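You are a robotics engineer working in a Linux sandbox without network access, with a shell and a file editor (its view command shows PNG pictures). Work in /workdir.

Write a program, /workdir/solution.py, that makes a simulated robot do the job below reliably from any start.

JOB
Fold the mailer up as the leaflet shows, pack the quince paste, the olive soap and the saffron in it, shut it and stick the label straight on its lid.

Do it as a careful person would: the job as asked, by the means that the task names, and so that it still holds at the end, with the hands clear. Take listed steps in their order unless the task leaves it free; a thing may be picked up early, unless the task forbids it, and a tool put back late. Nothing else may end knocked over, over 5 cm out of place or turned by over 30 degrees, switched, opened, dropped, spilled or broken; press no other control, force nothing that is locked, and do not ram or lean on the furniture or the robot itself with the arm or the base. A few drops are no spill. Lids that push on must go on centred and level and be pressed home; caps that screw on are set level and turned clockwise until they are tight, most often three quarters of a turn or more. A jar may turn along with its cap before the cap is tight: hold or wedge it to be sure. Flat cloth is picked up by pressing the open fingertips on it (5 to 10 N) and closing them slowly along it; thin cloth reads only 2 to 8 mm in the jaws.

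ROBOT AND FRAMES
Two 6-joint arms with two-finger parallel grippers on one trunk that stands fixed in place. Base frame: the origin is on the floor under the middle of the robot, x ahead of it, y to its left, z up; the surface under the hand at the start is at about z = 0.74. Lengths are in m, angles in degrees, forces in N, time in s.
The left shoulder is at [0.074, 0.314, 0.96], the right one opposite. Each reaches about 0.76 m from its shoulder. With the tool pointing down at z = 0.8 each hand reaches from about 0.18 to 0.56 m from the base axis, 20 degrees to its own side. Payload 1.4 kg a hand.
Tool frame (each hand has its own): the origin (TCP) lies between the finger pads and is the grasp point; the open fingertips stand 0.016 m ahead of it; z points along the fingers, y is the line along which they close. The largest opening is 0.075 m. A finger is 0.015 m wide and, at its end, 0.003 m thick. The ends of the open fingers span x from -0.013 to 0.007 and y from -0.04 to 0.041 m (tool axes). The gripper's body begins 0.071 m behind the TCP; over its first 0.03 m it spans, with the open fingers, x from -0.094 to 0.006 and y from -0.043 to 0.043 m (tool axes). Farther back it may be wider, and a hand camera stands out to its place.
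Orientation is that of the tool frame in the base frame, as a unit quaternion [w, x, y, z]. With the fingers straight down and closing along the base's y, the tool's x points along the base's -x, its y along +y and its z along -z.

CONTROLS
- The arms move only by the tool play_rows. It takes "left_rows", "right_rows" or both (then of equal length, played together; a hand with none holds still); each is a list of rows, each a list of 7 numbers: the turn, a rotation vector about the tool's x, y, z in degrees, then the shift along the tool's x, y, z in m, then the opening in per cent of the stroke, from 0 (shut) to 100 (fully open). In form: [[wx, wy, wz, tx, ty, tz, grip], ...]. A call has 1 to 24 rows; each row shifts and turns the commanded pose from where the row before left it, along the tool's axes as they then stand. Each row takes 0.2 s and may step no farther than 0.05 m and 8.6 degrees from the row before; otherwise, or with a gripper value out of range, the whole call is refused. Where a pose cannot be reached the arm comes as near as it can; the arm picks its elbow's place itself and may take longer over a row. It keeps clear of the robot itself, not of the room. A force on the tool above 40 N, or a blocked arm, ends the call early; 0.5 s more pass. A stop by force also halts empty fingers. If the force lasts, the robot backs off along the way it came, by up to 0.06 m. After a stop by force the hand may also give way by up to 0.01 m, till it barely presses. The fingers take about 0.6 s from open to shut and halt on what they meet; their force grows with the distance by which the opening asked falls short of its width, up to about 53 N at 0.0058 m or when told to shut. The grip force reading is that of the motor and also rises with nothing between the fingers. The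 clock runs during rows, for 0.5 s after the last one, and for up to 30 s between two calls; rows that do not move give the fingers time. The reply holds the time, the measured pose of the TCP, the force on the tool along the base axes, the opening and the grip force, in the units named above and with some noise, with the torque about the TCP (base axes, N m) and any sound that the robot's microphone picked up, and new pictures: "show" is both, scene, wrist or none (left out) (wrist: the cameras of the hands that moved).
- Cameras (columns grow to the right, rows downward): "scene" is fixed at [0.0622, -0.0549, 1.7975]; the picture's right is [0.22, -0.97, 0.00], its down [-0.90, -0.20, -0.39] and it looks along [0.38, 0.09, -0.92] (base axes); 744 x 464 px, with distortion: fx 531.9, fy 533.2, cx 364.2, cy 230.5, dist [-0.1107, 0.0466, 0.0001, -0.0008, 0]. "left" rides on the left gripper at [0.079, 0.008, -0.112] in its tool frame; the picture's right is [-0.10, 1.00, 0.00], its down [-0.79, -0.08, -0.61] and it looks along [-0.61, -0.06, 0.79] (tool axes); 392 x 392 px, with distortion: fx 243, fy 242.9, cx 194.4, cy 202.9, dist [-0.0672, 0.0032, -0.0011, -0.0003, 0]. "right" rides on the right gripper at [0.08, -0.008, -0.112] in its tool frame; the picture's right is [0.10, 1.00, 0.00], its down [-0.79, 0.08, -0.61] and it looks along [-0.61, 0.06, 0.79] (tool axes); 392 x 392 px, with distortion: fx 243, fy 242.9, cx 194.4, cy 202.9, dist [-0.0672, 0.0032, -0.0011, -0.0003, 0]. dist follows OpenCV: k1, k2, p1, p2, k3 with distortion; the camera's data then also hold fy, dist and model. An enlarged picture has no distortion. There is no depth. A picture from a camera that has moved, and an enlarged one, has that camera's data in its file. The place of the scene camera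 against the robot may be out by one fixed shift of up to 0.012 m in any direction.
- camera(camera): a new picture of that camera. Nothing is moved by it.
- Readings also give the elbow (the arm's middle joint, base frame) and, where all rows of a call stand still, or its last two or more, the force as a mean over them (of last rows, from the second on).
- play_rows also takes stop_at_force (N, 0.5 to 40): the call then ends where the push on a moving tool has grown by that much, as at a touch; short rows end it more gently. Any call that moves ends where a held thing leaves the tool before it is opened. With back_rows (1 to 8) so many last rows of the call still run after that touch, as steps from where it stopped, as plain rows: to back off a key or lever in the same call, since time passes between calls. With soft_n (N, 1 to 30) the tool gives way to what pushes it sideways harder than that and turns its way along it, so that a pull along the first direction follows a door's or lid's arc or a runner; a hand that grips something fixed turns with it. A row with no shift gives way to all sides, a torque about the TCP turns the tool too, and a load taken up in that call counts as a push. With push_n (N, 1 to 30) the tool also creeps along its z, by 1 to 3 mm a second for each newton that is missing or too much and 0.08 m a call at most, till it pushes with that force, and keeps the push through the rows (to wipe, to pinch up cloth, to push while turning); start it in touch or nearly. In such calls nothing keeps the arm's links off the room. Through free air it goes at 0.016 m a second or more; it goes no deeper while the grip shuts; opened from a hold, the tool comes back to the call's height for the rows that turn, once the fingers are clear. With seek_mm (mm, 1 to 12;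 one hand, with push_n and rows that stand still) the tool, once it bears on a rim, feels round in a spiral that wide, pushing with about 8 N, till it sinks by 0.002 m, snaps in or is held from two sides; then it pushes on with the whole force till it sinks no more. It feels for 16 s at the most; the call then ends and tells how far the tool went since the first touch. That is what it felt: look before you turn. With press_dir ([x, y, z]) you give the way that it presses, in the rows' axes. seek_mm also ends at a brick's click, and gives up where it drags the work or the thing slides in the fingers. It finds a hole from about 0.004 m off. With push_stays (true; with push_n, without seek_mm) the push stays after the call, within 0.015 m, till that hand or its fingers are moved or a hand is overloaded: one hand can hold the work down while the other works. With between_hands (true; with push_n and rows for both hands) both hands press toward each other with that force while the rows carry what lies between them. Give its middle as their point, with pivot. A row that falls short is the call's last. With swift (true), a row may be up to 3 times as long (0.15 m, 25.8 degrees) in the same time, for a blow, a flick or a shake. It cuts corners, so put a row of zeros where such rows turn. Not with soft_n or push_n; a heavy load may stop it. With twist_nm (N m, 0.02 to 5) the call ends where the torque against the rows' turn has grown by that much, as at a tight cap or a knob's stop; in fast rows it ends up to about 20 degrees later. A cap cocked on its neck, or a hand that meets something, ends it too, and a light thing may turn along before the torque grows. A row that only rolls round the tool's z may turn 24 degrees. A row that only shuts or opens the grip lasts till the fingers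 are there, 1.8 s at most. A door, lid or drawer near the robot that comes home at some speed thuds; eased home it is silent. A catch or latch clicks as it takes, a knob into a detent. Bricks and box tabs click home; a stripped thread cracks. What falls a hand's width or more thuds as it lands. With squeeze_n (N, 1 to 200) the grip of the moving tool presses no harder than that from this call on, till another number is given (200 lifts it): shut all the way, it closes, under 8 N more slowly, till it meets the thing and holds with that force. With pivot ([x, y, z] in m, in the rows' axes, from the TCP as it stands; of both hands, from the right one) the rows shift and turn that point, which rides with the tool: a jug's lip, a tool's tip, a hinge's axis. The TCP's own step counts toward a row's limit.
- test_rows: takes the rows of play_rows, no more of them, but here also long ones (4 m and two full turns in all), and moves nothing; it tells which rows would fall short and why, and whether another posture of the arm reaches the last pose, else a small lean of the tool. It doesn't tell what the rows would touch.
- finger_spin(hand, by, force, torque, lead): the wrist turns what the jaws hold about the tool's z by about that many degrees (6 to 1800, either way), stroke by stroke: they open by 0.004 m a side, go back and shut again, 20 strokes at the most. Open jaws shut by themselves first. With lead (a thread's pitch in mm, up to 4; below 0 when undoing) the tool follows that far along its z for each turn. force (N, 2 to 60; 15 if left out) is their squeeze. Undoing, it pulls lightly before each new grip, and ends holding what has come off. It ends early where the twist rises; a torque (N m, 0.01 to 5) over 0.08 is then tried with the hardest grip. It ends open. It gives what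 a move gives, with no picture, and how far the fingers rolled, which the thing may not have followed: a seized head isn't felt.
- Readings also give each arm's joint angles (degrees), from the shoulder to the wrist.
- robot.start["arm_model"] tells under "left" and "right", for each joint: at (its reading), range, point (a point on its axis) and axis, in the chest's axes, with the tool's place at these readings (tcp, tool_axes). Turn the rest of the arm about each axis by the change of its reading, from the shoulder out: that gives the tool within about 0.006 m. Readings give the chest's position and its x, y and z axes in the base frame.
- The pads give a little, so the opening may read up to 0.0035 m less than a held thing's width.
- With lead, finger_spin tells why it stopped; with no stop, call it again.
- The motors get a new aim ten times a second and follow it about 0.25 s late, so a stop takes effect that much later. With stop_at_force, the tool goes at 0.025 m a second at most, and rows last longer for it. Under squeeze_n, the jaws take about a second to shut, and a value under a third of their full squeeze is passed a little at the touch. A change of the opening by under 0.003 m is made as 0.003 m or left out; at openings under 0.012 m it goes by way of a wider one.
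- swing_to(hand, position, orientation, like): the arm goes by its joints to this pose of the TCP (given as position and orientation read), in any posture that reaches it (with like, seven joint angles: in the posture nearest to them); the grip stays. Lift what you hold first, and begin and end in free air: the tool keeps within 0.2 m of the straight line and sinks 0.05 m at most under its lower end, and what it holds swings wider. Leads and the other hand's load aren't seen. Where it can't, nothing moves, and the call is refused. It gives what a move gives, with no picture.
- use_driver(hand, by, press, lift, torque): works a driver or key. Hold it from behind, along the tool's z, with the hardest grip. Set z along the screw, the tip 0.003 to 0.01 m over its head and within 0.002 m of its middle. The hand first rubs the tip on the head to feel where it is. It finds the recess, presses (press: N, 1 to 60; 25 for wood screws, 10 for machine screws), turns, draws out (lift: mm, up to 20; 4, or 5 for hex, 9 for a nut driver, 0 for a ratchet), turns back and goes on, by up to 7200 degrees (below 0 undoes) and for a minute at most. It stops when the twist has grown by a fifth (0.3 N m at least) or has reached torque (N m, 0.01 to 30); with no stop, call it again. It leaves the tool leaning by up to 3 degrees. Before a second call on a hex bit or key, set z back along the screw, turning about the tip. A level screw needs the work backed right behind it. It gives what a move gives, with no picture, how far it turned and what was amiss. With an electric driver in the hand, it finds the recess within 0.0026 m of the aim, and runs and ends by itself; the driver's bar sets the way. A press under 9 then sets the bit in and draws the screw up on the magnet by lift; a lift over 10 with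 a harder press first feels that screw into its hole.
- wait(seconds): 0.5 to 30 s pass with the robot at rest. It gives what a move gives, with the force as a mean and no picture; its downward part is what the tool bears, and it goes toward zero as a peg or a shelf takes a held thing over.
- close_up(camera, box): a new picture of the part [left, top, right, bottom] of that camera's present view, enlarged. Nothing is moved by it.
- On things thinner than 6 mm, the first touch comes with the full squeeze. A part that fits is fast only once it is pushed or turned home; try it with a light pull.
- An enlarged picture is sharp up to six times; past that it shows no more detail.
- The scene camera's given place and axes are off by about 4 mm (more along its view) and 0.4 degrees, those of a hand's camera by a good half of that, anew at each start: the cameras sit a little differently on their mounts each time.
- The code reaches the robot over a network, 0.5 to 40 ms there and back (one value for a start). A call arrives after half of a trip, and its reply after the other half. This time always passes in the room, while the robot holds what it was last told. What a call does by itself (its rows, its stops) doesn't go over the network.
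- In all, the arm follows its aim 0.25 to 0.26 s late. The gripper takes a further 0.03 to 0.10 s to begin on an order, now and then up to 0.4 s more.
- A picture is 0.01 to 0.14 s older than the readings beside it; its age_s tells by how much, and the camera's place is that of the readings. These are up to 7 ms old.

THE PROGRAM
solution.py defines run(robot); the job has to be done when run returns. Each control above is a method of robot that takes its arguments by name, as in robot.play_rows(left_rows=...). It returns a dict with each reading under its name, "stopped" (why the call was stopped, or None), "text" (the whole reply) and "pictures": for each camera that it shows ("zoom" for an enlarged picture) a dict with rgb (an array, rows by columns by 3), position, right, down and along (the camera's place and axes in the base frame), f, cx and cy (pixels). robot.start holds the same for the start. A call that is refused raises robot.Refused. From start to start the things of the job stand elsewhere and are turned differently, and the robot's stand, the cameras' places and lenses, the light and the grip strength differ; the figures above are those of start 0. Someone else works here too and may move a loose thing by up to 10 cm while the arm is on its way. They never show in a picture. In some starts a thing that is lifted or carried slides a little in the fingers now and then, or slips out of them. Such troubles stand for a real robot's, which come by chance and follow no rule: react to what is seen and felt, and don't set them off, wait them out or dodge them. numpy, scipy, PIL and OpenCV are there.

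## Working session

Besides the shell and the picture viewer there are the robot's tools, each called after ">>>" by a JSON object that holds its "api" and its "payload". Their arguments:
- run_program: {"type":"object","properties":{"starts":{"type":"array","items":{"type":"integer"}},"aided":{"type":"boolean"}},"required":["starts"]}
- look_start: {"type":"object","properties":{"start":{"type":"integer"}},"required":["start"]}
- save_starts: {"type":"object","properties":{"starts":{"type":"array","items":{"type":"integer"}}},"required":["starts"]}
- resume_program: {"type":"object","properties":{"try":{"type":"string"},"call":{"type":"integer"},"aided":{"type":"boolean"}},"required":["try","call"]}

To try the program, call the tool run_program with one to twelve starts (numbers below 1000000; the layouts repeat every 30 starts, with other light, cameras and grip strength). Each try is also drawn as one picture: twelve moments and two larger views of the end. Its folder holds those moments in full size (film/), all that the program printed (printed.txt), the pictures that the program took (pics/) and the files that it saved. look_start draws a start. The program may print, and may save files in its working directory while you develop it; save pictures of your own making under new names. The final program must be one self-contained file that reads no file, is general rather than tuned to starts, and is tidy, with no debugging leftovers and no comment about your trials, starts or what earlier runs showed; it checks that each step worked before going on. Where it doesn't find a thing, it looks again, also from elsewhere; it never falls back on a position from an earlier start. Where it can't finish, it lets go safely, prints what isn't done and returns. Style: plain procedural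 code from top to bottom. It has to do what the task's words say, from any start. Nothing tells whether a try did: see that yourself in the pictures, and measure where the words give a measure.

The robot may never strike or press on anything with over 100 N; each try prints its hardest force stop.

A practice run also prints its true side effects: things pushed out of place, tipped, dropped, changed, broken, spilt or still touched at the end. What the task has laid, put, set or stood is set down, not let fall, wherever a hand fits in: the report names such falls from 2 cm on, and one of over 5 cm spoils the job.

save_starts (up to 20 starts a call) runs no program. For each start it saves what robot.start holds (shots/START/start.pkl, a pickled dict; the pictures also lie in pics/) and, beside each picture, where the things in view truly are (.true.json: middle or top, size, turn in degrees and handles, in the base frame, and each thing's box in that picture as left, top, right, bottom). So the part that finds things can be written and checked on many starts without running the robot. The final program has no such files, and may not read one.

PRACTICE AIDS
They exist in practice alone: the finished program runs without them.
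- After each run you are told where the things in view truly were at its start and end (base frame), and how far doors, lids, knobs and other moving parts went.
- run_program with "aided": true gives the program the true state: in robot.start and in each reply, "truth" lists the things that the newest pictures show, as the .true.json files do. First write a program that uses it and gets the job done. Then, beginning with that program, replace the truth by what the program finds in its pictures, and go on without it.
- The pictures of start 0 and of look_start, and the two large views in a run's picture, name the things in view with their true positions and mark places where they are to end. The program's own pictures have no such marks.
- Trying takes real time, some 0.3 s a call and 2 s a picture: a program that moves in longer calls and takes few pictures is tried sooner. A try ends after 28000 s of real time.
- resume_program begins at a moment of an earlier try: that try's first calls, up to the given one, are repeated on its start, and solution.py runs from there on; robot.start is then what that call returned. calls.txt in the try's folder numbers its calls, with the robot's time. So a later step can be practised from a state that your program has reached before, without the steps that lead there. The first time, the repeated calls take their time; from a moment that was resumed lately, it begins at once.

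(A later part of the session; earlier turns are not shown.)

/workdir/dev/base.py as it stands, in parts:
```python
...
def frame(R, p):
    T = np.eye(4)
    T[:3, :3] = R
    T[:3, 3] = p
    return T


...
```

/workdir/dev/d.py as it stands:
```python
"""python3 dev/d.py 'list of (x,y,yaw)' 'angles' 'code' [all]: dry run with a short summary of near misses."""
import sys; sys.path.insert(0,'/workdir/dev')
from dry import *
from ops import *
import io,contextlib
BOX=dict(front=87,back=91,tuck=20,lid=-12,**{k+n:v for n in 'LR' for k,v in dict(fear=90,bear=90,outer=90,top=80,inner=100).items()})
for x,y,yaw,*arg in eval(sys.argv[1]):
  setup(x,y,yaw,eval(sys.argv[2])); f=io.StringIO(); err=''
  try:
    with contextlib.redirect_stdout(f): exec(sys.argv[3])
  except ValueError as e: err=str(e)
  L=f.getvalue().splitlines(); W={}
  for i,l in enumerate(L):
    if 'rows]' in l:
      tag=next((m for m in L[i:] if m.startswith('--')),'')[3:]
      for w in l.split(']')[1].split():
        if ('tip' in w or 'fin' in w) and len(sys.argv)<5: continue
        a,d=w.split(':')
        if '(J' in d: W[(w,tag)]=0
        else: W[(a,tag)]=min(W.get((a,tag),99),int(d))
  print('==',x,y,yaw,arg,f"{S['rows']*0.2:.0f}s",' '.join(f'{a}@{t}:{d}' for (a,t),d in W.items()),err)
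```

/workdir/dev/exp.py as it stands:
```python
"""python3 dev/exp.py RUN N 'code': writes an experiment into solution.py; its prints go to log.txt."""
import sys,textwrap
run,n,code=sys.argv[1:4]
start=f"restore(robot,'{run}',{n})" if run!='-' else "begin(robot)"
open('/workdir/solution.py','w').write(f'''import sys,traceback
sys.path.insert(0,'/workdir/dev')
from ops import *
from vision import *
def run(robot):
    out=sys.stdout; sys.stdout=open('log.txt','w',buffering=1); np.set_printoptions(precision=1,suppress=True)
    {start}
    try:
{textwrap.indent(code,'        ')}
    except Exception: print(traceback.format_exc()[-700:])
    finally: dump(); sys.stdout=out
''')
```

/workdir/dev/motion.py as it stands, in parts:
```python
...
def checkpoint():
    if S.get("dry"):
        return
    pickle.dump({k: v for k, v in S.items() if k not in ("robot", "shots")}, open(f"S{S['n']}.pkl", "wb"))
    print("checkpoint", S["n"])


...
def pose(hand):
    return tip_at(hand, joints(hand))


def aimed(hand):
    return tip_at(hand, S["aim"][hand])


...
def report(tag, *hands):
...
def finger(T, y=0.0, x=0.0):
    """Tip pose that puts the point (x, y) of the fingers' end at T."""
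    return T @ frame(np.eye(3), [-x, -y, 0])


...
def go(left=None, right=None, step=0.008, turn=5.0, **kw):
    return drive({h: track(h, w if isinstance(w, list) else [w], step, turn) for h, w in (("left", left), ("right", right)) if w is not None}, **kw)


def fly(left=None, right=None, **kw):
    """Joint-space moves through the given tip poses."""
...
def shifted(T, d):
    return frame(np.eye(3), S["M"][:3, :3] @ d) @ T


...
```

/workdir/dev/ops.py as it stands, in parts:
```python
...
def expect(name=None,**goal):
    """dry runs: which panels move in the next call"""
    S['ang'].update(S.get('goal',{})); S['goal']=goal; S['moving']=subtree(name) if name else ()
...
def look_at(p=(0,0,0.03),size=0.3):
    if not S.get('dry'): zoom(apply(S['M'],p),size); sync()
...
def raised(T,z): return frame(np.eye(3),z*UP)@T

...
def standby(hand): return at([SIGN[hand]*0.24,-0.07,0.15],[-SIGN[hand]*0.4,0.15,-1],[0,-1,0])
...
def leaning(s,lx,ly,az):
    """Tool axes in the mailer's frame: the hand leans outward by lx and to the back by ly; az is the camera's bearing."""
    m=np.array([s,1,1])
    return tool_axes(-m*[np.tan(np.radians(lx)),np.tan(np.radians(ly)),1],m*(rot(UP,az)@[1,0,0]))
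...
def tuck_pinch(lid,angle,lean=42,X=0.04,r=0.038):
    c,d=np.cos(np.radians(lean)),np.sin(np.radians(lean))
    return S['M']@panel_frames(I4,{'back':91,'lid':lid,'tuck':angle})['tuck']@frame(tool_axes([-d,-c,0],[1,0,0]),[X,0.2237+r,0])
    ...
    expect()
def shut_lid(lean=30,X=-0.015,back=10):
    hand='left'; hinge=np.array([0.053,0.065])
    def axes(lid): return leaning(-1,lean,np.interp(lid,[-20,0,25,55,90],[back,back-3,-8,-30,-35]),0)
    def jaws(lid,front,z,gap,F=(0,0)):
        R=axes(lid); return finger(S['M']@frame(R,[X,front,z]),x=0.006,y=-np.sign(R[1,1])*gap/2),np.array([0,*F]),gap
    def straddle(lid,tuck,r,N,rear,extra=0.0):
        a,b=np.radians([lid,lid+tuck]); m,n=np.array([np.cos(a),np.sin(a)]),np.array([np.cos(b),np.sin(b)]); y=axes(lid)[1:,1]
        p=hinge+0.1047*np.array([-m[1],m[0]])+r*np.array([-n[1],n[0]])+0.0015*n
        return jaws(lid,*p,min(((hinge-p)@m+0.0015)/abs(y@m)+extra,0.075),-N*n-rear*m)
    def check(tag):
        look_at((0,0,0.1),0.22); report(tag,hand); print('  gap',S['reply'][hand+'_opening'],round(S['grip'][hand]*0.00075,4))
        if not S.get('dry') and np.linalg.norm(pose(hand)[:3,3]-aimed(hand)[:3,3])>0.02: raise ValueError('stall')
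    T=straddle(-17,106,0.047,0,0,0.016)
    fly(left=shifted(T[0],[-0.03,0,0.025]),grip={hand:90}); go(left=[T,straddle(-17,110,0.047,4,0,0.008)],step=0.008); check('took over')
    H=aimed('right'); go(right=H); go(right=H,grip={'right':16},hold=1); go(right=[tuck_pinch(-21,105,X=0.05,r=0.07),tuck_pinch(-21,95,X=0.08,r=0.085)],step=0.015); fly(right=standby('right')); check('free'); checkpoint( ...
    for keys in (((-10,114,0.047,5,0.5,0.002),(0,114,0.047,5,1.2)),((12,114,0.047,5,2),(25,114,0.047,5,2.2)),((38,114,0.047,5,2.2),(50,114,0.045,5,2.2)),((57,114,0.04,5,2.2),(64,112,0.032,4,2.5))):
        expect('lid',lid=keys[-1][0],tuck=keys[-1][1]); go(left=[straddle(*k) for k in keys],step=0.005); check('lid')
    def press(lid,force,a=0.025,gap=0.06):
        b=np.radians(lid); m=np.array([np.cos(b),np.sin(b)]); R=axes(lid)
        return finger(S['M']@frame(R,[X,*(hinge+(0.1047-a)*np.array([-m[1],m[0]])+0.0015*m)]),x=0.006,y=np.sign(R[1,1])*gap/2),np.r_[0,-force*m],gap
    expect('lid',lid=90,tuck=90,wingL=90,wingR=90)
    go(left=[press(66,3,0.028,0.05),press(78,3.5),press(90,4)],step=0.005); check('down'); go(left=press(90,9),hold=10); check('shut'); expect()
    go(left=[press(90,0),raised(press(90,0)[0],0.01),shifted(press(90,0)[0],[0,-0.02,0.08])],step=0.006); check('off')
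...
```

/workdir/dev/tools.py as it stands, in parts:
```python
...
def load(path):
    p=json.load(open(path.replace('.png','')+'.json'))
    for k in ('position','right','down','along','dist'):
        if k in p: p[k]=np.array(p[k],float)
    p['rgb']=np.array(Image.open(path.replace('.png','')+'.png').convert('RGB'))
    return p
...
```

>>> {"api": "resume_program", "payload": {"try": "064_start10", "call": 325, "aided": true}}

```text
start 10: the program ran to its end; ended at 631 s after 15 calls; force stops 0; side effects: parcel flap is still touched; parcel left dust is still touched; parcel right dust is still touched; picture: runs/066_start10/film.png
truly, at the start (base frame, m): mailer middle [0.517, 0.128, 0.741], turned 13.0 degrees; quince paste middle [0.433, 0.536, 0.749], turned 103.0 degrees; mailer inside top [0.516, 0.132, 0.743], turned 13.0 degrees; olive soap middle [0.586, 0.528, 0.749], turned -175.0 degrees; saffron middle [0.407, -0.254, 0.748], turned -112.0 degrees; label middle [0.505, -0.18, 0.815], turned -90.0 degrees; mailer left inner wall middle [0.325, 0.085, 0.741], turned to 0.0 degrees (shut 90.0, open 0.0); mailer left wall top middle [0.359, 0.092, 0.741], turned to 0.0 degrees (shut 90.0, open 0.0); mailer left lid wing middle [0.376, 0.272, 0.741], turned to 0.0 degrees (shut 90.0, open 0.0); mailer left front ear middle [0.425, 0.02, 0.741], turned to -0.0 degrees (shut 90.0, open 0.0); mailer left back ear middle [0.387, 0.186, 0.741], turned to 0.0 degrees (shut 90.0, open 0.0); mailer left outer wall middle [0.394, 0.1, 0.741], turned to -0.0 degrees (shut 90.0, open 0.0); mailer lid middle [0.479, 0.295, 0.741], turned to -0.0 degrees (shut 90.0, open 0.0); mailer tuck flap middle [0.462, 0.374, 0.741],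 turned to -0.0 degrees (shut 90.0, open 0.0); mailer back wall middle [0.498, 0.212, 0.741], turned to -0.0 degrees (shut 90.0, open 0.0); mailer front wall middle [0.536, 0.044, 0.741], turned to 0.0 degrees (shut 90.0, open 0.0)
truly, at the end (base frame, m): mailer middle [0.413, 0.086, 0.741], turned -98.0 degrees; quince paste middle [0.416, 0.081, 0.752], turned -9.0 degrees; mailer inside top [0.417, 0.085, 0.743], turned -98.0 degrees; olive soap middle [0.425, 0.133, 0.752], turned 166.0 degrees; saffron middle [0.402, 0.032, 0.751], turned -9.0 degrees; label middle [0.505, -0.18, 0.815], turned -90.0 degrees; mailer right lid wing middle [0.454, -0.001, 0.864], turned to 95.8 degrees (shut 90.0, open 0.0); mailer left lid wing middle [0.477, 0.153, 0.864], turned to 104.9 degrees (shut 90.0, open 0.0); mailer tuck flap middle [0.479, 0.076, 0.904], turned to 111.3 degrees (shut 90.0, open 0.0); mailer lid middle [0.487, 0.075, 0.855], turned to -22.4 degrees (shut 90.0, open 0.0); mailer right wall top middle [0.4, -0.004, 0.807], turned to 79.5 degrees (shut 90.0, open 0.0); mailer left wall top middle [0.425, 0.175, 0.807], turned to 81.1 degrees (shut 90.0, open 0.0); mailer right inner wall middle [0.401, 0.0, 0.776], turned to 99.8 degrees (shut 90.0, open 0.0); mailer back wall middle [0.467, 0.078, 0.774], turned to 89.3 degrees (shut 90.0, open 0.0); mailer right outer wall middle [0.4, -0.007, 0.774], turned to 89.7 degrees (shut 90.0, open 0.0); mailer left inner wall middle [0.425, 0.171, 0.776], turned to 98.2 degrees (shut 90.0, open 0.0)
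truly, parts that move: mailer left inner wall turns from 90 (shut) to 0 (open) degrees: 0 at the start, 0 to 98.2 on the way, 98.2 at the end; mailer left wall top turns from 90 (shut) to 0 (open) degrees: 0 at the start, 0 to 81.1 on the way, 81.1 at the end; mailer left lid wing turns from 90 (shut) to 0 (open) degrees: 0 at the start, 0 to 104.9 on the way, 104.9 at the end; mailer left front ear turns from 90 (shut) to 0 (open) degrees: -0 at the start, -0 to 89.5 on the way, 89.5 at the end; mailer left back ear turns from 90 (shut) to 0 (open) degrees: 0 at the start, 0 to 89.5 on the way, 89.5 at the end; mailer left outer wall turns from 90 (shut) to 0 (open) degrees: -0 at the start, -0 to 89.6 on the way, 89.6 at the end; mailer lid turns from 90 (shut) to 0 (open) degrees: -0 at the start, -22.4 to -0 on the way, -22.4 at the end; mailer tuck flap turns from 90 (shut) to 0 (open) degrees: -0 at the start, -0 to 111.3 on the way, 111.3 at the end
```

```bash
/tmp/l -10 -9 -8 -7 -6 -5 -4 -3 -2 -1
```

```text
/workdir/runs/066_start10
326 moved |l p[-41, -57, 44] e[-1, -1, -1] F[-1, 3, 13] |M [395, 105, 742] -90 t0 back:90 front:90 lid:-13 wingL:100 wingR:100
  follow err [0.8 2.2] 0.3
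  gap 0.0021
331 tuck |r p[44, 63, 196] e[4, 3, 4] F[-4, 3, 4] |M [395, 105, 741] -90 t0 back:90 front:90 lid:-17 tuck:60 wingL:100 wingR:100
333 tuck |r p[42, 53, 168] e[2, 3, 3] F[4, -1, 8] |M [395, 105, 741] -90 t0 front:90 lid:-20 tuck:109 wingR:98
337 let go |r p[42, 54, 169] e[2, 3, 4] F[2, -1, 7] |M [395, 105, 742] -90 t0 front:89 lid:-20 tuck:109 wingL:100 wingR:98
checkpoint 337
340 took over |l p[-72, 50, 160] e[-37, 9, -4] F[-7, 7, 11] |M [413, 86, 741] -98 t0 back:89 lid:-22 tuck:111 wingL:105 wingR:96
  gap 0.0543 0.0546
                                                                      ~~~~~~~~^^^^
  File "/workdir/dev/ops.py", line 309, in shut_lid
    fly(left=shifted(T[0],[-0.03,0,0.025]),grip={hand:90}); go(left=[T,straddle(-17,110,0.047,4,0,0.008)],step=0.008); check('took over')
                                                                                                                       ~~~~~^^^^^^^^^^^^^
  File "/workdir/dev/ops.py", line 307, in check
    if not S.get('dry') and np.linalg.norm(pose(hand)[:3,3]-aimed(hand)[:3,3])>0.02: raise ValueError('stall')
                                                                                     ^^^^^^^^^^^^^^^^^^^^^^^^^
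ValueError: stall


5 pics
```

View /tmp/z.png

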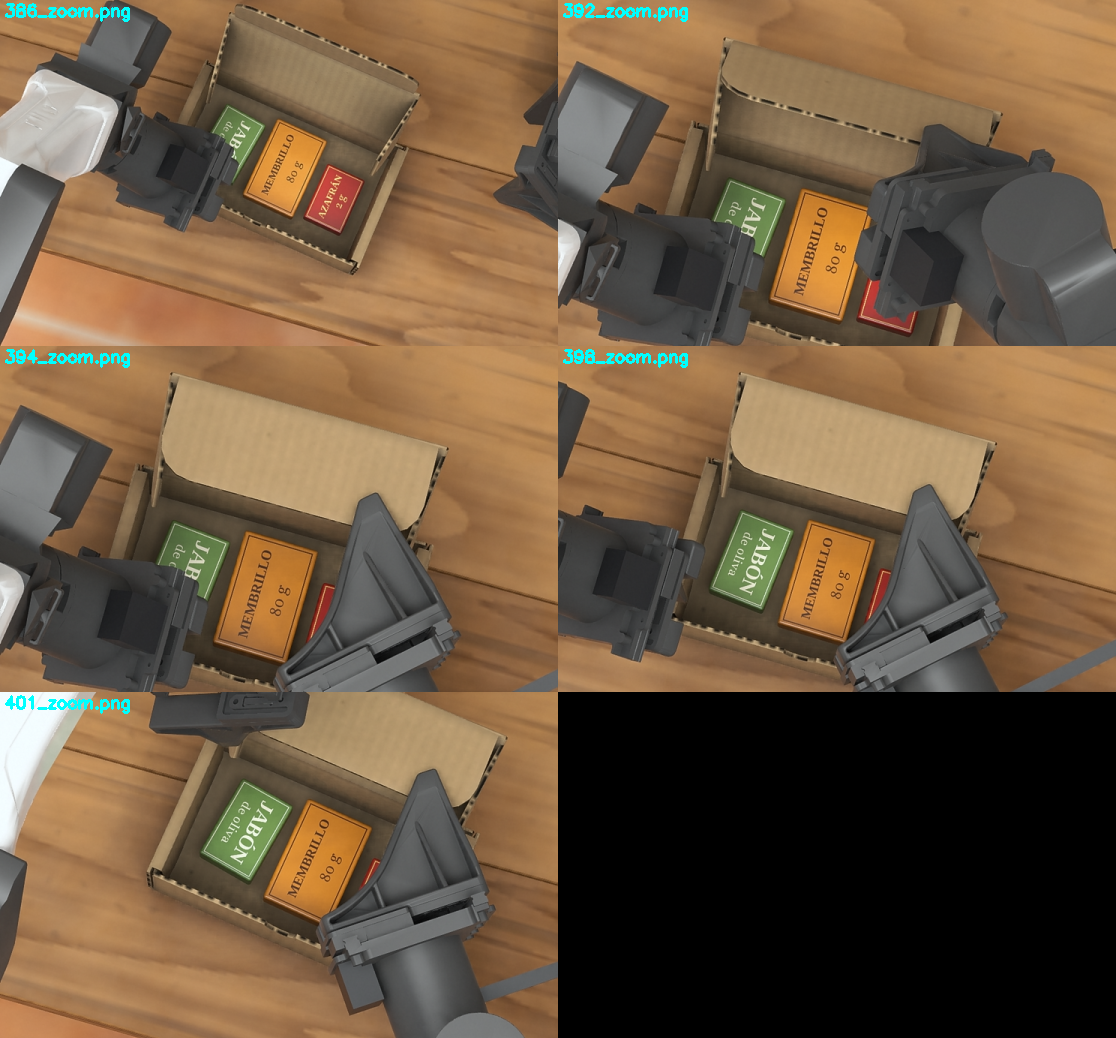

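```bash
cd /workdir && python3 - <<'E'
s=open('dev/ops.py').read()
s=s.replace("fly(left=shifted(T[0],[-0.03,0,0.025]),grip={hand:90})","fly(left=[shifted(T[0],[-0.11,-0.06,0.035]),shifted(T[0],[-0.03,0,0.025])],grip={hand:90})")
open('dev/ops.py','w').write(s)
E
python3 dev/d.py "[(0.41,0.10,-90,40)]" "{**BOX,'wingL':100,'wingR':100}" "
pinch('left',0.04,1.1,88,0.045); fly(right=standby('right')); tuck(); let_go(); shut_lid(*arg)" all
python3 dev/exp.py 066_start10 337 "
shut_lid(40); fly(left=standby('left')); call('wait',seconds=5); look_at(); report('end'); checkpoint()
"
```

```text
== 0.41 0.1 -90 [40] 49s l.tip1/front@tuck:-3 l.fin1/front@tuck:-2 r.tip1/tuck@tuck:-4 r:-83..-12(J3)@tuck:0 r.tip1/tuck@took over:-3 l:46..84(J3)@took over:0 l:73..81(J3)@took over:0 r.tip1/tuck@free:-3 r:-83..-83(J3)@free:0 r:-82..-64(J3)@free:0 
```

>>> {"api": "resume_program", "payload": {"try": "066_start10", "call": 337, "aided": true}}

```text
start 10: the program ran to its end; ended at 629 s after 1 calls; force stops 0; side effects: parcel flap is still touched; picture: runs/067_start10/film.png
truly, at the start (base frame, m): mailer middle [0.517, 0.128, 0.741], turned 13.0 degrees; quince paste middle [0.433, 0.536, 0.749], turned 103.0 degrees; mailer inside top [0.516, 0.132, 0.743], turned 13.0 degrees; olive soap middle [0.586, 0.528, 0.749], turned -175.0 degrees; saffron middle [0.407, -0.254, 0.748], turned -112.0 degrees; label middle [0.505, -0.18, 0.815], turned -90.0 degrees; mailer left inner wall middle [0.325, 0.085, 0.741], turned to 0.0 degrees (shut 90.0, open 0.0); mailer left wall top middle [0.359, 0.092, 0.741], turned to 0.0 degrees (shut 90.0, open 0.0); mailer left lid wing middle [0.376, 0.272, 0.741], turned to 0.0 degrees (shut 90.0, open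 0.0); mailer left front ear middle [0.425, 0.02, 0.741], turned to -0.0 degrees (shut 90.0, open 0.0); mailer left back ear middle [0.387, 0.186, 0.741], turned to 0.0 degrees (shut 90.0, open 0.0); mailer left outer wall middle [0.394, 0.1, 0.741], turned to -0.0 degrees (shut 90.0, open 0.0); mailer lid middle [0.479, 0.295, 0.741], turned to -0.0 degrees (shut 90.0, open 0.0); mailer tuck flap middle [0.462, 0.374, 0.741], turned to -0.0 degrees (shut 90.0, open 0.0); mailer back wall middle [0.498, 0.212, 0.741], turned to -0.0 degrees (shut 90.0, open 0.0); mailer front wall middle [0.536, 0.044, 0.741], turned to 0.0 degrees (shut 90.0, open 0.0)
truly, at the end (base frame, m): mailer middle [0.395, 0.105, 0.742], turned -90.0 degrees; quince paste middle [0.4, 0.101, 0.752], turned -1.0 degrees; mailer inside top [0.399, 0.105, 0.743], turned -90.0 degrees; olive soap middle [0.4, 0.154, 0.752], turned 174.0 degrees; saffron middle [0.393, 0.051, 0.752], turned -1.0 degrees; label middle [0.505, -0.18, 0.815], turned -90.0 degrees; mailer right lid wing middle [0.446, 0.026, 0.864], turned to 98.0 degrees (shut 90.0, open 0.0); mailer tuck flap middle [0.457, 0.105, 0.905], turned to 109.0 degrees (shut 90.0, open 0.0); mailer lid middle [0.468, 0.105, 0.856], turned to -19.7 degrees (shut 90.0, open 0.0); mailer left lid wing middle [0.446, 0.183, 0.864], turned to 99.6 degrees (shut 90.0, open 0.0); mailer right wall top middle [0.395, 0.015, 0.807], turned to 79.5 degrees (shut 90.0, open 0.0); mailer right back ear middle [0.426, 0.015, 0.773], turned to 89.5 degrees (shut 90.0, open 0.0); mailer right inner wall middle [0.395, 0.019, 0.776], turned to 99.8 degrees (shut 90.0, open 0.0); mailer right outer wall middle [0.395, 0.012, 0.774], turned to 89.7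 degrees (shut 90.0, open 0.0); mailer back wall middle [0.45, 0.105, 0.774], turned to 89.3 degrees (shut 90.0, open 0.0); mailer left wall top middle [0.395, 0.195, 0.807], turned to 81.1 degrees (shut 90.0, open 0.0)
truly, parts that move: mailer left inner wall turns from 90 (shut) to 0 (open) degrees: 0 at the start, 0 to 98.2 on the way, 98.2 at the end; mailer left wall top turns from 90 (shut) to 0 (open) degrees: 0 at the start, 0 to 81.1 on the way, 81.1 at the end; mailer left lid wing turns from 90 (shut) to 0 (open) degrees: 0 at the start, 0 to 99.6 on the way, 99.6 at the end; mailer left front ear turns from 90 (shut) to 0 (open) degrees: -0 at the start, -0 to 89.5 on the way, 89.5 at the end; mailer left back ear turns from 90 (shut) to 0 (open) degrees: 0 at the start, 0 to 0 on the way, 0 at the end; mailer left outer wall turns from 90 (shut) to 0 (open) degrees: -0 at the start, -0 to 89.6 on the way, 89.6 at the end; mailer lid turns from 90 (shut) to 0 (open) degrees: -0 at the start, -19.7 to -0 on the way, -19.7 at the end; mailer tuck flap turns from 90 (shut) to 0 (open) degrees: -0 at the start, -0 to 109 on the way, 109 at the end
```

```bash
/tmp/l -10 -9 -8 -7 -6 -5 -4 -3 -2 -1
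```

```text
/workdir/runs/067_start10
SHORT 338 ['row 4 (row 4: joint 4 at its end (1 is at the shoulder); short by 0.004 m and 0.0 degrees)']
0); fly(left=standby('left')); call('wait',seconds=5); look_at(); report('end'); checkpoint()
    ~~~~~~~~^^^^
  File "/workdir/dev/ops.py", line 309, in shut_lid
    fly(left=[shifted(T[0],[-0.11,-0.06,0.035]),shifted(T[0],[-0.03,0,0.025])],grip={hand:90}); go(left=[T,straddle(-17,110,0.047,4,0,0.008)],step=0.008); check('took over')
    ~~~^^^^^^^^^^^^^^^^^^^^^^^^^^^^^^^^^^^^^^^^^^^^^^^^^^^^^^^^^^^^^^^^^^^^^^^^^^^^^^^^^^^^^^^
  File "/workdir/dev/motion.py", line 258, in fly
    return drive(paths, **kw)
  File "/workdir/dev/motion.py", line 233, in drive
    if S.get("strict", True): raise ValueError("stopped")
                              ^^^^^^^^^^^^^^^^^^^^^^^^^^^
ValueError: stopped


1 pics
```

View /tmp/z.png

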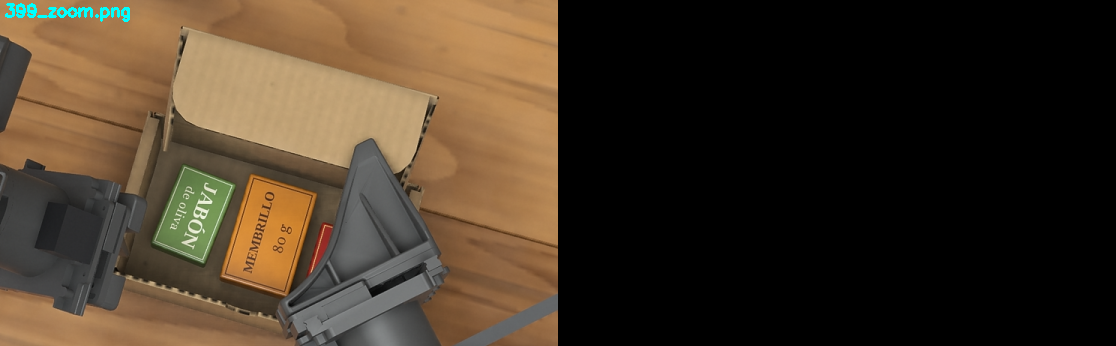

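```bash
cd /workdir && python3 - <<'E'
s=open('dev/ops.py').read()
s=s.replace("shifted(T[0],[-0.11,-0.06,0.035]),","S['M']@frame(leaning(-1,40,-12,0),[-0.1,-0.02,0.2]),")
open('dev/ops.py','w').write(s)
E
python3 dev/d.py "[(0.41,0.10,-90,40),(0.41,0.10,-90,45)]" "{**BOX,'wingL':100,'wingR':100}" "
pinch('left',0.04,1.1,88,0.045); fly(right=standby('right')); tuck(); let_go(); shut_lid(*arg)" all
python3 -c "
import pickle,numpy as np
S=pickle.load(open('runs/066_start10/S337.pkl','rb')); print({h:S['errors'][h][:6].round(1) for h in ('left','right')}); print(S['arm']['left']['range'])"
python3 dev/exp.py 066_start10 337 "
shut_lid(45); fly(left=standby('left')); call('wait',seconds=5); look_at(); report('end'); checkpoint()
"
```

```text
== 0.41 0.1 -90 [40] 50s l.tip1/front@tuck:-3 l.fin1/front@tuck:-2 r.tip1/tuck@tuck:-4 r:-83..-12(J3)@tuck:0 r.tip1/tuck@took over:-3 l:38..83(J3)@took over:0 l:73..81(J3)@took over:0 r.tip1/tuck@free:-3 r:-83..-83(J3)@free:0 r:-82..-64(J3)@free:0 
== 0.41 0.1 -90 [45] 50s l.tip1/front@tuck:-3 l.fin1/front@tuck:-2 r.tip1/tuck@tuck:-4 r:-83..-12(J3)@tuck:0 r.tip1/tuck@took over:-3 l:38..81(J3)@took over:0 r.tip1/tuck@free:-3 r:-83..-83(J3)@free:0 r:-82..-64(J3)@free:0 
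{'left': array([ 0.3, -1.2,  0.5, -4.8, -0.7,  3.3]), 'right': array([-0.4, -1.2,  1.3, -2.3, -0.2, -1. ])}
[[-148.  173.]
 [ -88.  118.]
 [   2.  175.]
 [ -88.   88.]
 [   2.  178.]
 [-118.  118.]]
```

>>> {"api": "resume_program", "payload": {"try": "066_start10", "call": 337, "aided": true}}

```text
start 10: the program ran to its end; ended at 667 s after 25 calls; force stops 0; side effects: none; picture: runs/068_start10/film.png
truly, at the start (base frame, m): mailer middle [0.517, 0.128, 0.741], turned 13.0 degrees; quince paste middle [0.433, 0.536, 0.749], turned 103.0 degrees; mailer inside top [0.516, 0.132, 0.743], turned 13.0 degrees; olive soap middle [0.586, 0.528, 0.749], turned -175.0 degrees; saffron middle [0.407, -0.254, 0.748], turned -112.0 degrees; label middle [0.505, -0.18, 0.815], turned -90.0 degrees; mailer left inner wall middle [0.325, 0.085, 0.741], turned to 0.0 degrees (shut 90.0, open 0.0); mailer left wall top middle [0.359, 0.092, 0.741], turned to 0.0 degrees (shut 90.0, open 0.0); mailer left lid wing middle [0.376, 0.272, 0.741], turned to 0.0 degrees (shut 90.0, open 0.0); mailer left front ear middle [0.425, 0.02, 0.741], turned to -0.0 degrees (shut 90.0, open 0.0); mailer left back ear middle [0.387, 0.186, 0.741], turned to 0.0 degrees (shut 90.0, open 0.0); mailer left outer wall middle [0.394, 0.1, 0.741], turned to -0.0 degrees (shut 90.0, open 0.0); mailer lid middle [0.479, 0.295, 0.741], turned to -0.0 degrees (shut 90.0, open 0.0); mailer tuck flap middle [0.462, 0.374, 0.741], turned to -0.0 degrees (shut 90.0, open 0.0); mailer back wall middle [0.498, 0.212, 0.741], turned to -0.0 degrees (shut 90.0, open 0.0); mailer front wall middle [0.536, 0.044, 0.741], turned to 0.0 degrees (shut 90.0, open 0.0)
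truly, at the end (base frame, m): mailer middle [0.431, 0.104, 0.741], turned -94.0 degrees; quince paste middle [0.435, 0.099, 0.752], turned -6.0 degrees; mailer inside top [0.435, 0.104, 0.743], turned -94.0 degrees; olive soap middle [0.44, 0.153, 0.752], turned 170.0 degrees; saffron middle [0.424, 0.047, 0.751], turned -7.0 degrees; label middle [0.505, -0.18, 0.815], turned -90.0 degrees; mailer left wall top middle [0.437, 0.194, 0.807], turned to 81.1 degrees (shut 90.0, open 0.0); mailer left lid wing middle [0.434, 0.183, 0.821], turned to 97.6 degrees (shut 90.0, open 0.0); mailer left outer wall middle [0.437, 0.197, 0.774], turned to 89.6 degrees (shut 90.0, open 0.0); mailer left inner wall middle [0.437, 0.19, 0.776], turned to 98.2 degrees (shut 90.0, open 0.0); mailer right lid wing middle [0.423, 0.024, 0.821], turned to 93.2 degrees (shut 90.0, open 0.0); mailer right wall top middle [0.425, 0.014, 0.807], turned to 79.4 degrees (shut 90.0, open 0.0); mailer right front ear middle [0.395, 0.016, 0.772], turned to 89.5 degrees (shut 90.0, open 0.0); mailer right outer wall middle [0.425, 0.011, 0.774], turned to 89.7 degrees (shut 90.0, open 0.0); mailer right inner wall middle [0.425, 0.018, 0.776], turned to 99.9 degrees (shut 90.0, open 0.0); mailer tuck flap middle [0.378, 0.108, 0.859], turned to 68.4 degrees (shut 90.0, open 0.0)
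truly, parts that move: mailer left inner wall turns from 90 (shut) to 0 (open) degrees: 0 at the start, 0 to 98.2 on the way, 98.2 at the end; mailer left wall top turns from 90 (shut) to 0 (open) degrees: 0 at the start, 0 to 81.1 on the way, 81.1 at the end; mailer left lid wing turns from 90 (shut) to 0 (open) degrees: 0 at the start, 0 to 99.6 on the way, 97.6 at the end; mailer left front ear turns from 90 (shut) to 0 (open) degrees: -0 at the start, -0 to 89.5 on the way, 89.5 at the end; mailer left back ear turns from 90 (shut) to 0 (open) degrees: 0 at the start, 0 to 0 on the way, 0 at the end; mailer left outer wall turns from 90 (shut) to 0 (open) degrees: -0 at the start, -0 to 89.7 on the way, 89.6 at the end; mailer lid turns from 90 (shut) to 0 (open) degrees: -0 at the start, -20.8 to 85.1 on the way, 50.1 at the end; mailer tuck flap turns from 90 (shut) to 0 (open) degrees: -0 at the start, -0 to 115.1 on the way, 68.4 at the end
```

```bash
/tmp/l -10 -9 -8 -7 -6 -5 -4 -3 -2 -1
```

```text
/workdir/runs/068_start10
340 took over |l p[-11, 69, 165] e[0, 4, 1] F[-1, 4, 8] |M [395, 105, 741] -90 t0 back:90 lid:-21 tuck:110 wingL:100 wingR:98
  gap 0.0546 0.0546
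345 free |l p[-13, 64, 162] e[0, 0, -2] F[0, 0, 5] |M [395, 104, 741] -91 t0 back:90 lid:-12 tuck:113 wingL:100 wingR:93
  gap 0.0546 0.0546
checkpoint 345
347 lid |l p[-12, 35, 154] e[-1, 2, 1] F[0, 3, 4] |M [395, 104, 741] -91 t0 back:90 front:89 lid:-2 tuck:115 wingL:100 wingR:93
  gap 0.0463 0.0454
349 lid |l p[-12, 3, 137] e[-2, 4, 4] F[-1, 4, 5] |M [395, 104, 741] -91 t0 back:90 front:89 lid:20 tuck:115 wingL:100 wingR:93
  gap 0.0463 0.0471
351 lid |l p[-13, -20, 114] e[1, 13, 10] F[0, 2, 1] |M [407, 101, 741] -90 t0 back:91 front:89 lid:40 tuck:115 wingL:100 wingR:93
  gap 0.0463 0.0472
353 lid |l p[-10, -30, 101] e[0, 15, 9] F[0, 0, 4] |M [421, 100, 741] -91 t0 back:91 front:90 lid:55 tuck:114 wingL:100 wingR:93
  gap 0.0367 0.0377
355 down |l p[-11, -52, 57] e[1, 4, 5] F[-2, -3, 9] |M [424, 99, 741] -90 t0 back:91 front:91 lid:85 tuck:62 wingL:98 wingR:93
  gap 0.0582 0.06
357 shut |l p[-12, -52, 56] e[-2, 1, 4] F[-5, -4, 17] |M [424, 99, 741] -90 t0 back:91 front:91 lid:85 tuck:63 wingL:98 wingR:93
  gap 0.0585 0.06
359 off |l p[-11, -76, 135] e[1, 1, 3] F[-1, -1, -3] |M [428, 97, 741] -90 t0 front:91 lid:50 tuck:68 wingL:98 wingR:93
  gap 0.0611 0.06
362 end |M [431, 104, 741] -94 t0 wingL:98 wingR:93
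checkpoint 362

11 pics
```

View /tmp/z.png

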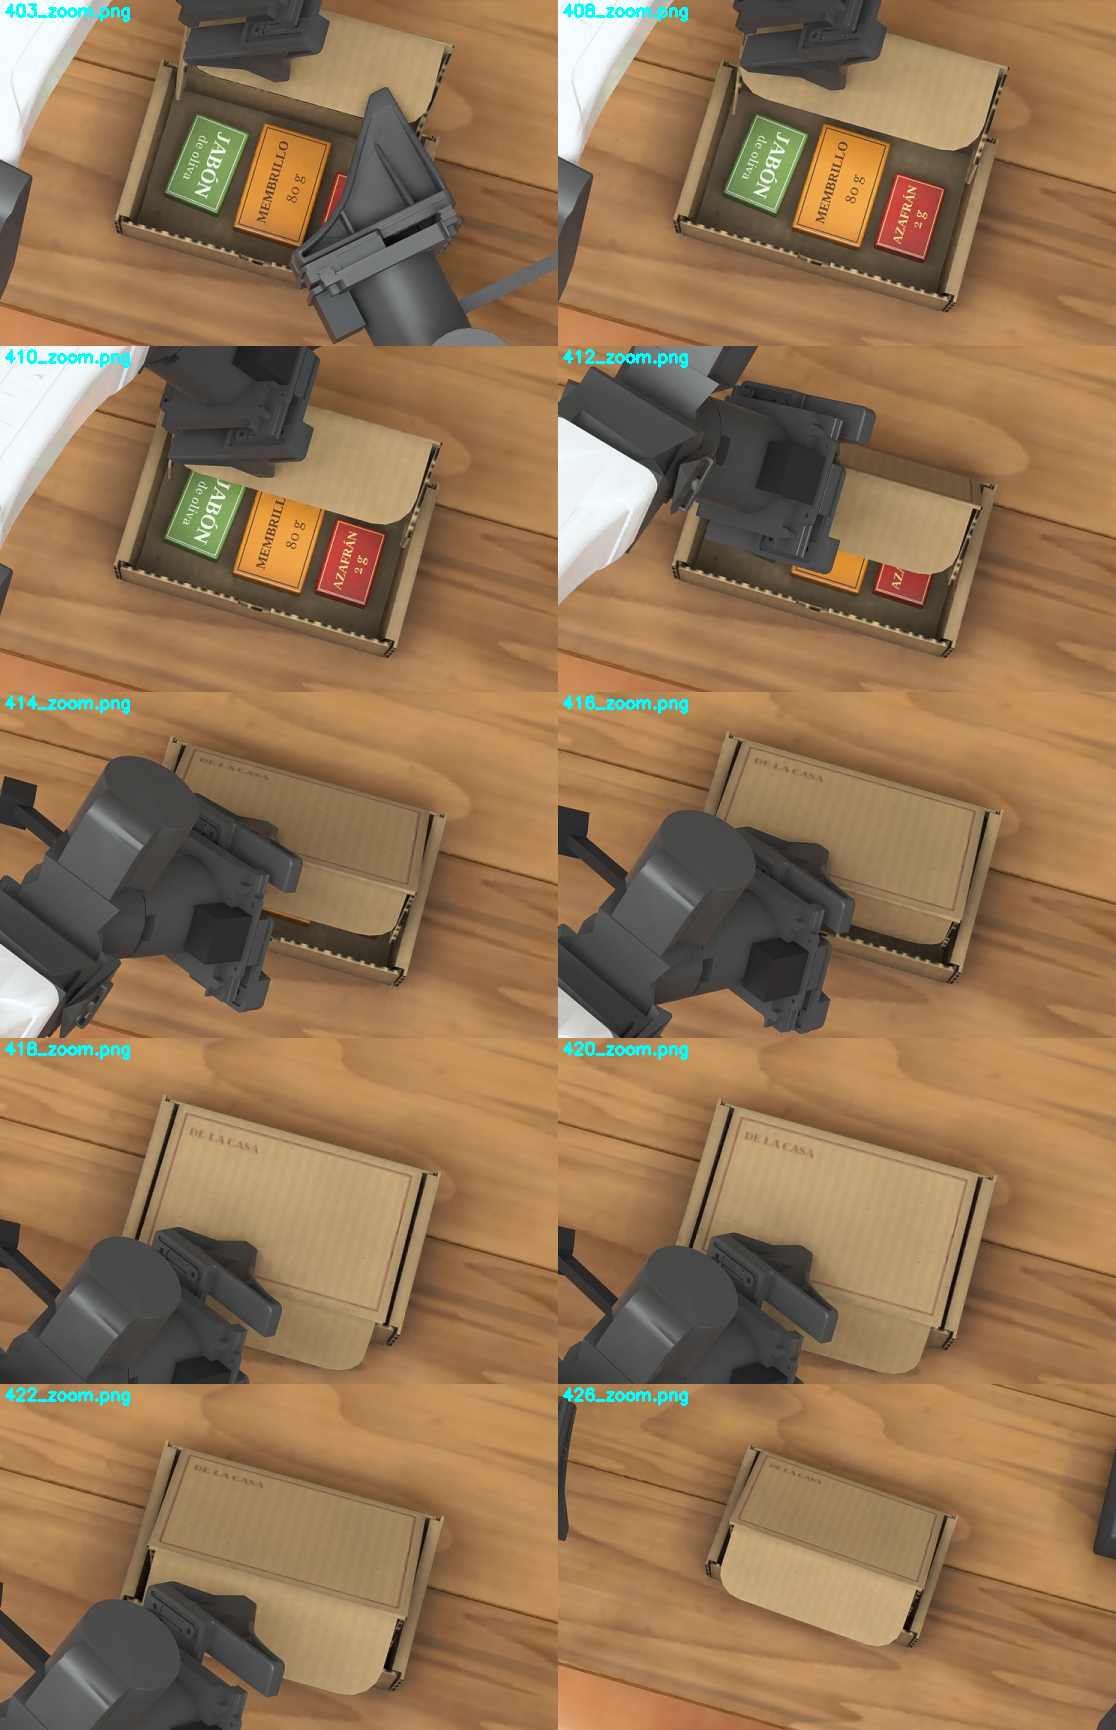

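```bash
cd /workdir
python3 - <<'E'
s=open('dev/ops.py').read()
a=s.index("def shut_lid("); b=s.index("GOODS=")
new='''HINGE=np.array([0.053,0.065])
def ridge_axes(lid): return leaning(-1,45,np.interp(lid,[-20,0,25,50,62,80,90],[10,7,-6,-22,-25,0,5]),0)
def straddle(lid,tuck,r,F,extra=0.0,X=-0.012):
    a,b=np.radians([lid,lid+tuck]); m,n=np.array([np.cos(a),np.sin(a)]),np.array([np.cos(b),np.sin(b)]); R=ridge_axes(lid)
    p=HINGE+0.1047*np.array([-m[1],m[0]])+r*np.array([-n[1],n[0]])+0.0015*n; gap=min(((HINGE-p)@m+0.0015)/abs(R[1:,1]@m)+extra,0.075)
    return finger(S['M']@frame(R,[X,*p]),x=0.006,y=-np.sign(R[1,1])*gap/2),np.array([0,*F]),gap
def check(tag,hand='left'):
    look_at((0,0,0.1),0.22); report(tag,hand); print('  gap',S['reply'][hand+'_opening'],round(S['grip'][hand]*0.00075,4))
    if not S.get('dry') and np.linalg.norm(pose(hand)[:3,3]-aimed(hand)[:3,3])>0.025: raise ValueError('stall')
def take_over():
    T=straddle(-17,106,0.047,(0,0),0.016)
    fly(left=[S['M']@frame(leaning(-1,40,-12,0),[-0.1,-0.02,0.2]),shifted(T[0],[-0.03,0,0.025])],grip={'left':90}); go(left=[T,straddle(-17,110,0.047,(0.2,-4),0.008)],step=0.008); check('took over')
    H=aimed('right'); go(right=H); go(right=H,grip={'right':16},hold=1); go(right=[tuck_pinch(-21,105,X=0.05,r=0.07),tuck_pinch(-21,95,X=0.08,r=0.085)],step=0.015); fly(right=standby('right')); check('free'); checkpoint()
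def shut_lid():
    for keys in (((-10,114,0.047,(0.5,-4.8),0.002),(0,114,0.047,(0.6,-4.6))),((12,114,0.047,(0.6,-4.5)),(25,114,0.047,(1,-4.5))),((38,114,0.047,(1.2,-4.2)),(50,114,0.047,(1.5,-4))),((56,114,0.046,(1.5,-4)),(63,114,0.044,(1.5,-4.2)))):
        expect('lid',lid=keys[-1][0],tuck=keys[-1][1]); go(left=[straddle(*k) for k in keys],step=0.005,hold=1); check('lid')
    def press(lid,force,a=0.033,gap=0.044):
        b=np.radians(lid); m=np.array([np.cos(b),np.sin(b)]); R=ridge_axes(lid)
        return finger(S['M']@frame(R,[-0.012,*(HINGE+(0.1047-a)*np.array([-m[1],m[0]])+0.0015*m)]),x=0.006,y=np.sign(R[1,1])*gap/2),np.array([0,0,-force]),gap
    expect('lid',lid=72,tuck=100); go(left=press(72,4.5),step=0.004); check('in')
    expect('lid',lid=90,tuck=90,wingL=90,wingR=90)
    go(left=[press(80,4.5),press(90,5)],step=0.004); check('down'); go(left=press(90,10),hold=10); check('shut'); expect()
    go(left=[press(90,0),raised(press(90,0)[0],0.01)],step=0.003); check('easing'); go(left=shifted(press(90,0)[0],[0,-0.02,0.09]),step=0.006); check('off')
'''
open('dev/ops.py','w').write(s[:a]+new+s[b:])
E
python3 dev/d.py "[(0.41,0.10,-90,40)]" "{**BOX,'wingL':100,'wingR':100}" "
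pinch('left',0.04,1.1,88,0.045); fly(right=standby('right')); tuck(); let_go(); take_over(); shut_lid()" all
python3 dev/exp.py 068_start10 345 "
shut_lid(); go(left=shifted(aimed('left'),[-0.12,0,0.03]),step=0.03); call('wait',seconds=5); look_at((0,0,0.1),0.22); report('end'); checkpoint()
"
```

```text
== 0.41 0.1 -90 [40] 52s l.tip1/front@tuck:-3 l.fin1/front@tuck:-2 r.tip1/tuck@tuck:-4 r:-83..-12(J3)@tuck:0 r.tip1/tuck@took over:-3 l:38..80(J3)@took over:0 ARMS.tip-1/tip1@took over:33 r.tip1/tuck@free:-3 ARMS.tip-1/tip1@free:33 r:-83..-83(J3)@free:0 r:-82..-64(J3)@free:0 
```

>>> {"api": "resume_program", "payload": {"try": "068_start10", "call": 345, "aided": true}}

```text
start 10: the program ran to its end; ended at 651 s after 9 calls; force stops 0; side effects: parcel lid is still touched; parcel flap is still touched; picture: runs/069_start10/film.png
truly, at the start (base frame, m): mailer middle [0.517, 0.128, 0.741], turned 13.0 degrees; quince paste middle [0.433, 0.536, 0.749], turned 103.0 degrees; mailer inside top [0.516, 0.132, 0.743], turned 13.0 degrees; olive soap middle [0.586, 0.528, 0.749], turned -175.0 degrees; saffron middle [0.407, -0.254, 0.748], turned -112.0 degrees; label middle [0.505, -0.18, 0.815], turned -90.0 degrees; mailer left inner wall middle [0.325, 0.085, 0.741], turned to 0.0 degrees (shut 90.0, open 0.0); mailer left wall top middle [0.359, 0.092, 0.741], turned to 0.0 degrees (shut 90.0, open 0.0); mailer left lid wing middle [0.376, 0.272, 0.741], turned to 0.0 degrees (shut 90.0, open 0.0); mailer left front ear middle [0.425, 0.02, 0.741], turned to -0.0 degrees (shut 90.0, open 0.0); mailer left back ear middle [0.387, 0.186, 0.741], turned to 0.0 degrees (shut 90.0, open 0.0); mailer left outer wall middle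 [0.394, 0.1, 0.741], turned to -0.0 degrees (shut 90.0, open 0.0); mailer lid middle [0.479, 0.295, 0.741], turned to -0.0 degrees (shut 90.0, open 0.0); mailer tuck flap middle [0.462, 0.374, 0.741], turned to -0.0 degrees (shut 90.0, open 0.0); mailer back wall middle [0.498, 0.212, 0.741], turned to -0.0 degrees (shut 90.0, open 0.0); mailer front wall middle [0.536, 0.044, 0.741], turned to 0.0 degrees (shut 90.0, open 0.0)
truly, at the end (base frame, m): mailer middle [0.406, 0.102, 0.741], turned -90.0 degrees; quince paste middle [0.41, 0.098, 0.752], turned -2.0 degrees; mailer inside top [0.41, 0.102, 0.743], turned -90.0 degrees; olive soap middle [0.41, 0.151, 0.752], turned 174.0 degrees; saffron middle [0.402, 0.048, 0.751], turned -2.0 degrees; label middle [0.505, -0.18, 0.815], turned -90.0 degrees; mailer tuck flap middle [0.359, 0.102, 0.819], turned to 105.5 degrees (shut 90.0, open 0.0); mailer lid middle [0.411, 0.102, 0.827], turned to 65.8 degrees (shut 90.0, open 0.0); mailer left lid wing middle [0.402, 0.18, 0.806], turned to 99.5 degrees (shut 90.0, open 0.0); mailer front wall middle [0.351, 0.102, 0.774], turned to 89.5 degrees (shut 90.0, open 0.0); mailer left wall top middle [0.406, 0.192, 0.807], turned to 81.1 degrees (shut 90.0, open 0.0); mailer left inner wall middle [0.406, 0.188, 0.776], turned to 98.2 degrees (shut 90.0, open 0.0); mailer left outer wall middle [0.406, 0.195, 0.774], turned to 89.6 degrees (shut 90.0, open 0.0); mailer right lid wing middle [0.401, 0.021, 0.805], turned to 93.2 degrees (shut 90.0, open 0.0); mailer back wall middle [0.459, 0.102, 0.774], turned to 90.9 degrees (shut 90.0, open 0.0); mailer right wall top middle [0.405, 0.012, 0.807], turned to 79.4 degrees (shut 90.0, open 0.0)
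truly, parts that move: mailer left inner wall turns from 90 (shut) to 0 (open) degrees: 0 at the start, 0 to 98.2 on the way, 98.2 at the end; mailer left wall top turns from 90 (shut) to 0 (open) degrees: 0 at the start, 0 to 81.1 on the way, 81.1 at the end; mailer left lid wing turns from 90 (shut) to 0 (open) degrees: 0 at the start, 0 to 99.6 on the way, 99.5 at the end; mailer left front ear turns from 90 (shut) to 0 (open) degrees: -0 at the start, -0 to 89.5 on the way, 89.5 at the end; mailer left back ear turns from 90 (shut) to 0 (open) degrees: 0 at the start, 0 to 0 on the way, 0 at the end; mailer left outer wall turns from 90 (shut) to 0 (open) degrees: -0 at the start, -0 to 89.6 on the way, 89.6 at the end; mailer lid turns from 90 (shut) to 0 (open) degrees: -0 at the start, -20.8 to 65.8 on the way, 65.8 at the end; mailer tuck flap turns from 90 (shut) to 0 (open) degrees: -0 at the start, -0 to 115.1 on the way, 105.5 at the end
```

```bash
/tmp/l -8 -7 -6 -5 -4 -3 -2 -1
```

```text
/workdir/runs/069_start10
347 lid |l p[-10, 33, 152] e[-2, 1, -1] F[-1, 5, 5] |M [395, 104, 741] -91 t0 back:90 front:89 tuck:115 wingL:100 wingR:93
  gap 0.0463 0.0454
349 lid |l p[-9, 3, 136] e[-1, 3, 4] F[-2, 1, 6] |M [395, 104, 741] -91 t0 back:91 front:89 lid:20 tuck:115 wingL:100 wingR:93
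  gap 0.0465 0.0476
351 lid |l p[-9, -20, 104] e[-1, 2, 3] F[0, 1, 3] |M [397, 104, 741] -91 t0 back:91 front:89 lid:45 tuck:115 wingL:100 wingR:93
  gap 0.0502 0.051
353 lid |l p[-9, -22, 84] e[0, 3, 1] F[0, 0, 5] |M [401, 103, 741] -90 t0 back:91 front:89 lid:61 tuck:115 wingL:100 wingR:93
  gap 0.0533 0.0547
call 354 stopped: stopped in row 4 (left hand): the held thing left the tool; the commanded pose is now the measured one
0.03]),step=0.03); call('wait',seconds=5); look_at((0,0,0.1),0.22); report('end'); checkpoint()
    ~~~~~~~~^^
  File "/workdir/dev/ops.py", line 315, in shut_lid
    expect('lid',lid=72,tuck=100); go(left=press(72,4.5),step=0.004); check('in')
                                   ~~^^^^^^^^^^^^^^^^^^^^^^^^^^^^^^^
  File "/workdir/dev/motion.py", line 242, in go
    return drive({h: track(h, w if isinstance(w, list) else [w], step, turn) for h, w in (("left", left), ("right", right)) if w is not None}, **kw)
  File "/workdir/dev/motion.py", line 233, in drive
    if S.get("strict", True): raise ValueError("stopped")
                              ^^^^^^^^^^^^^^^^^^^^^^^^^^^
ValueError: stopped


5 pics
```

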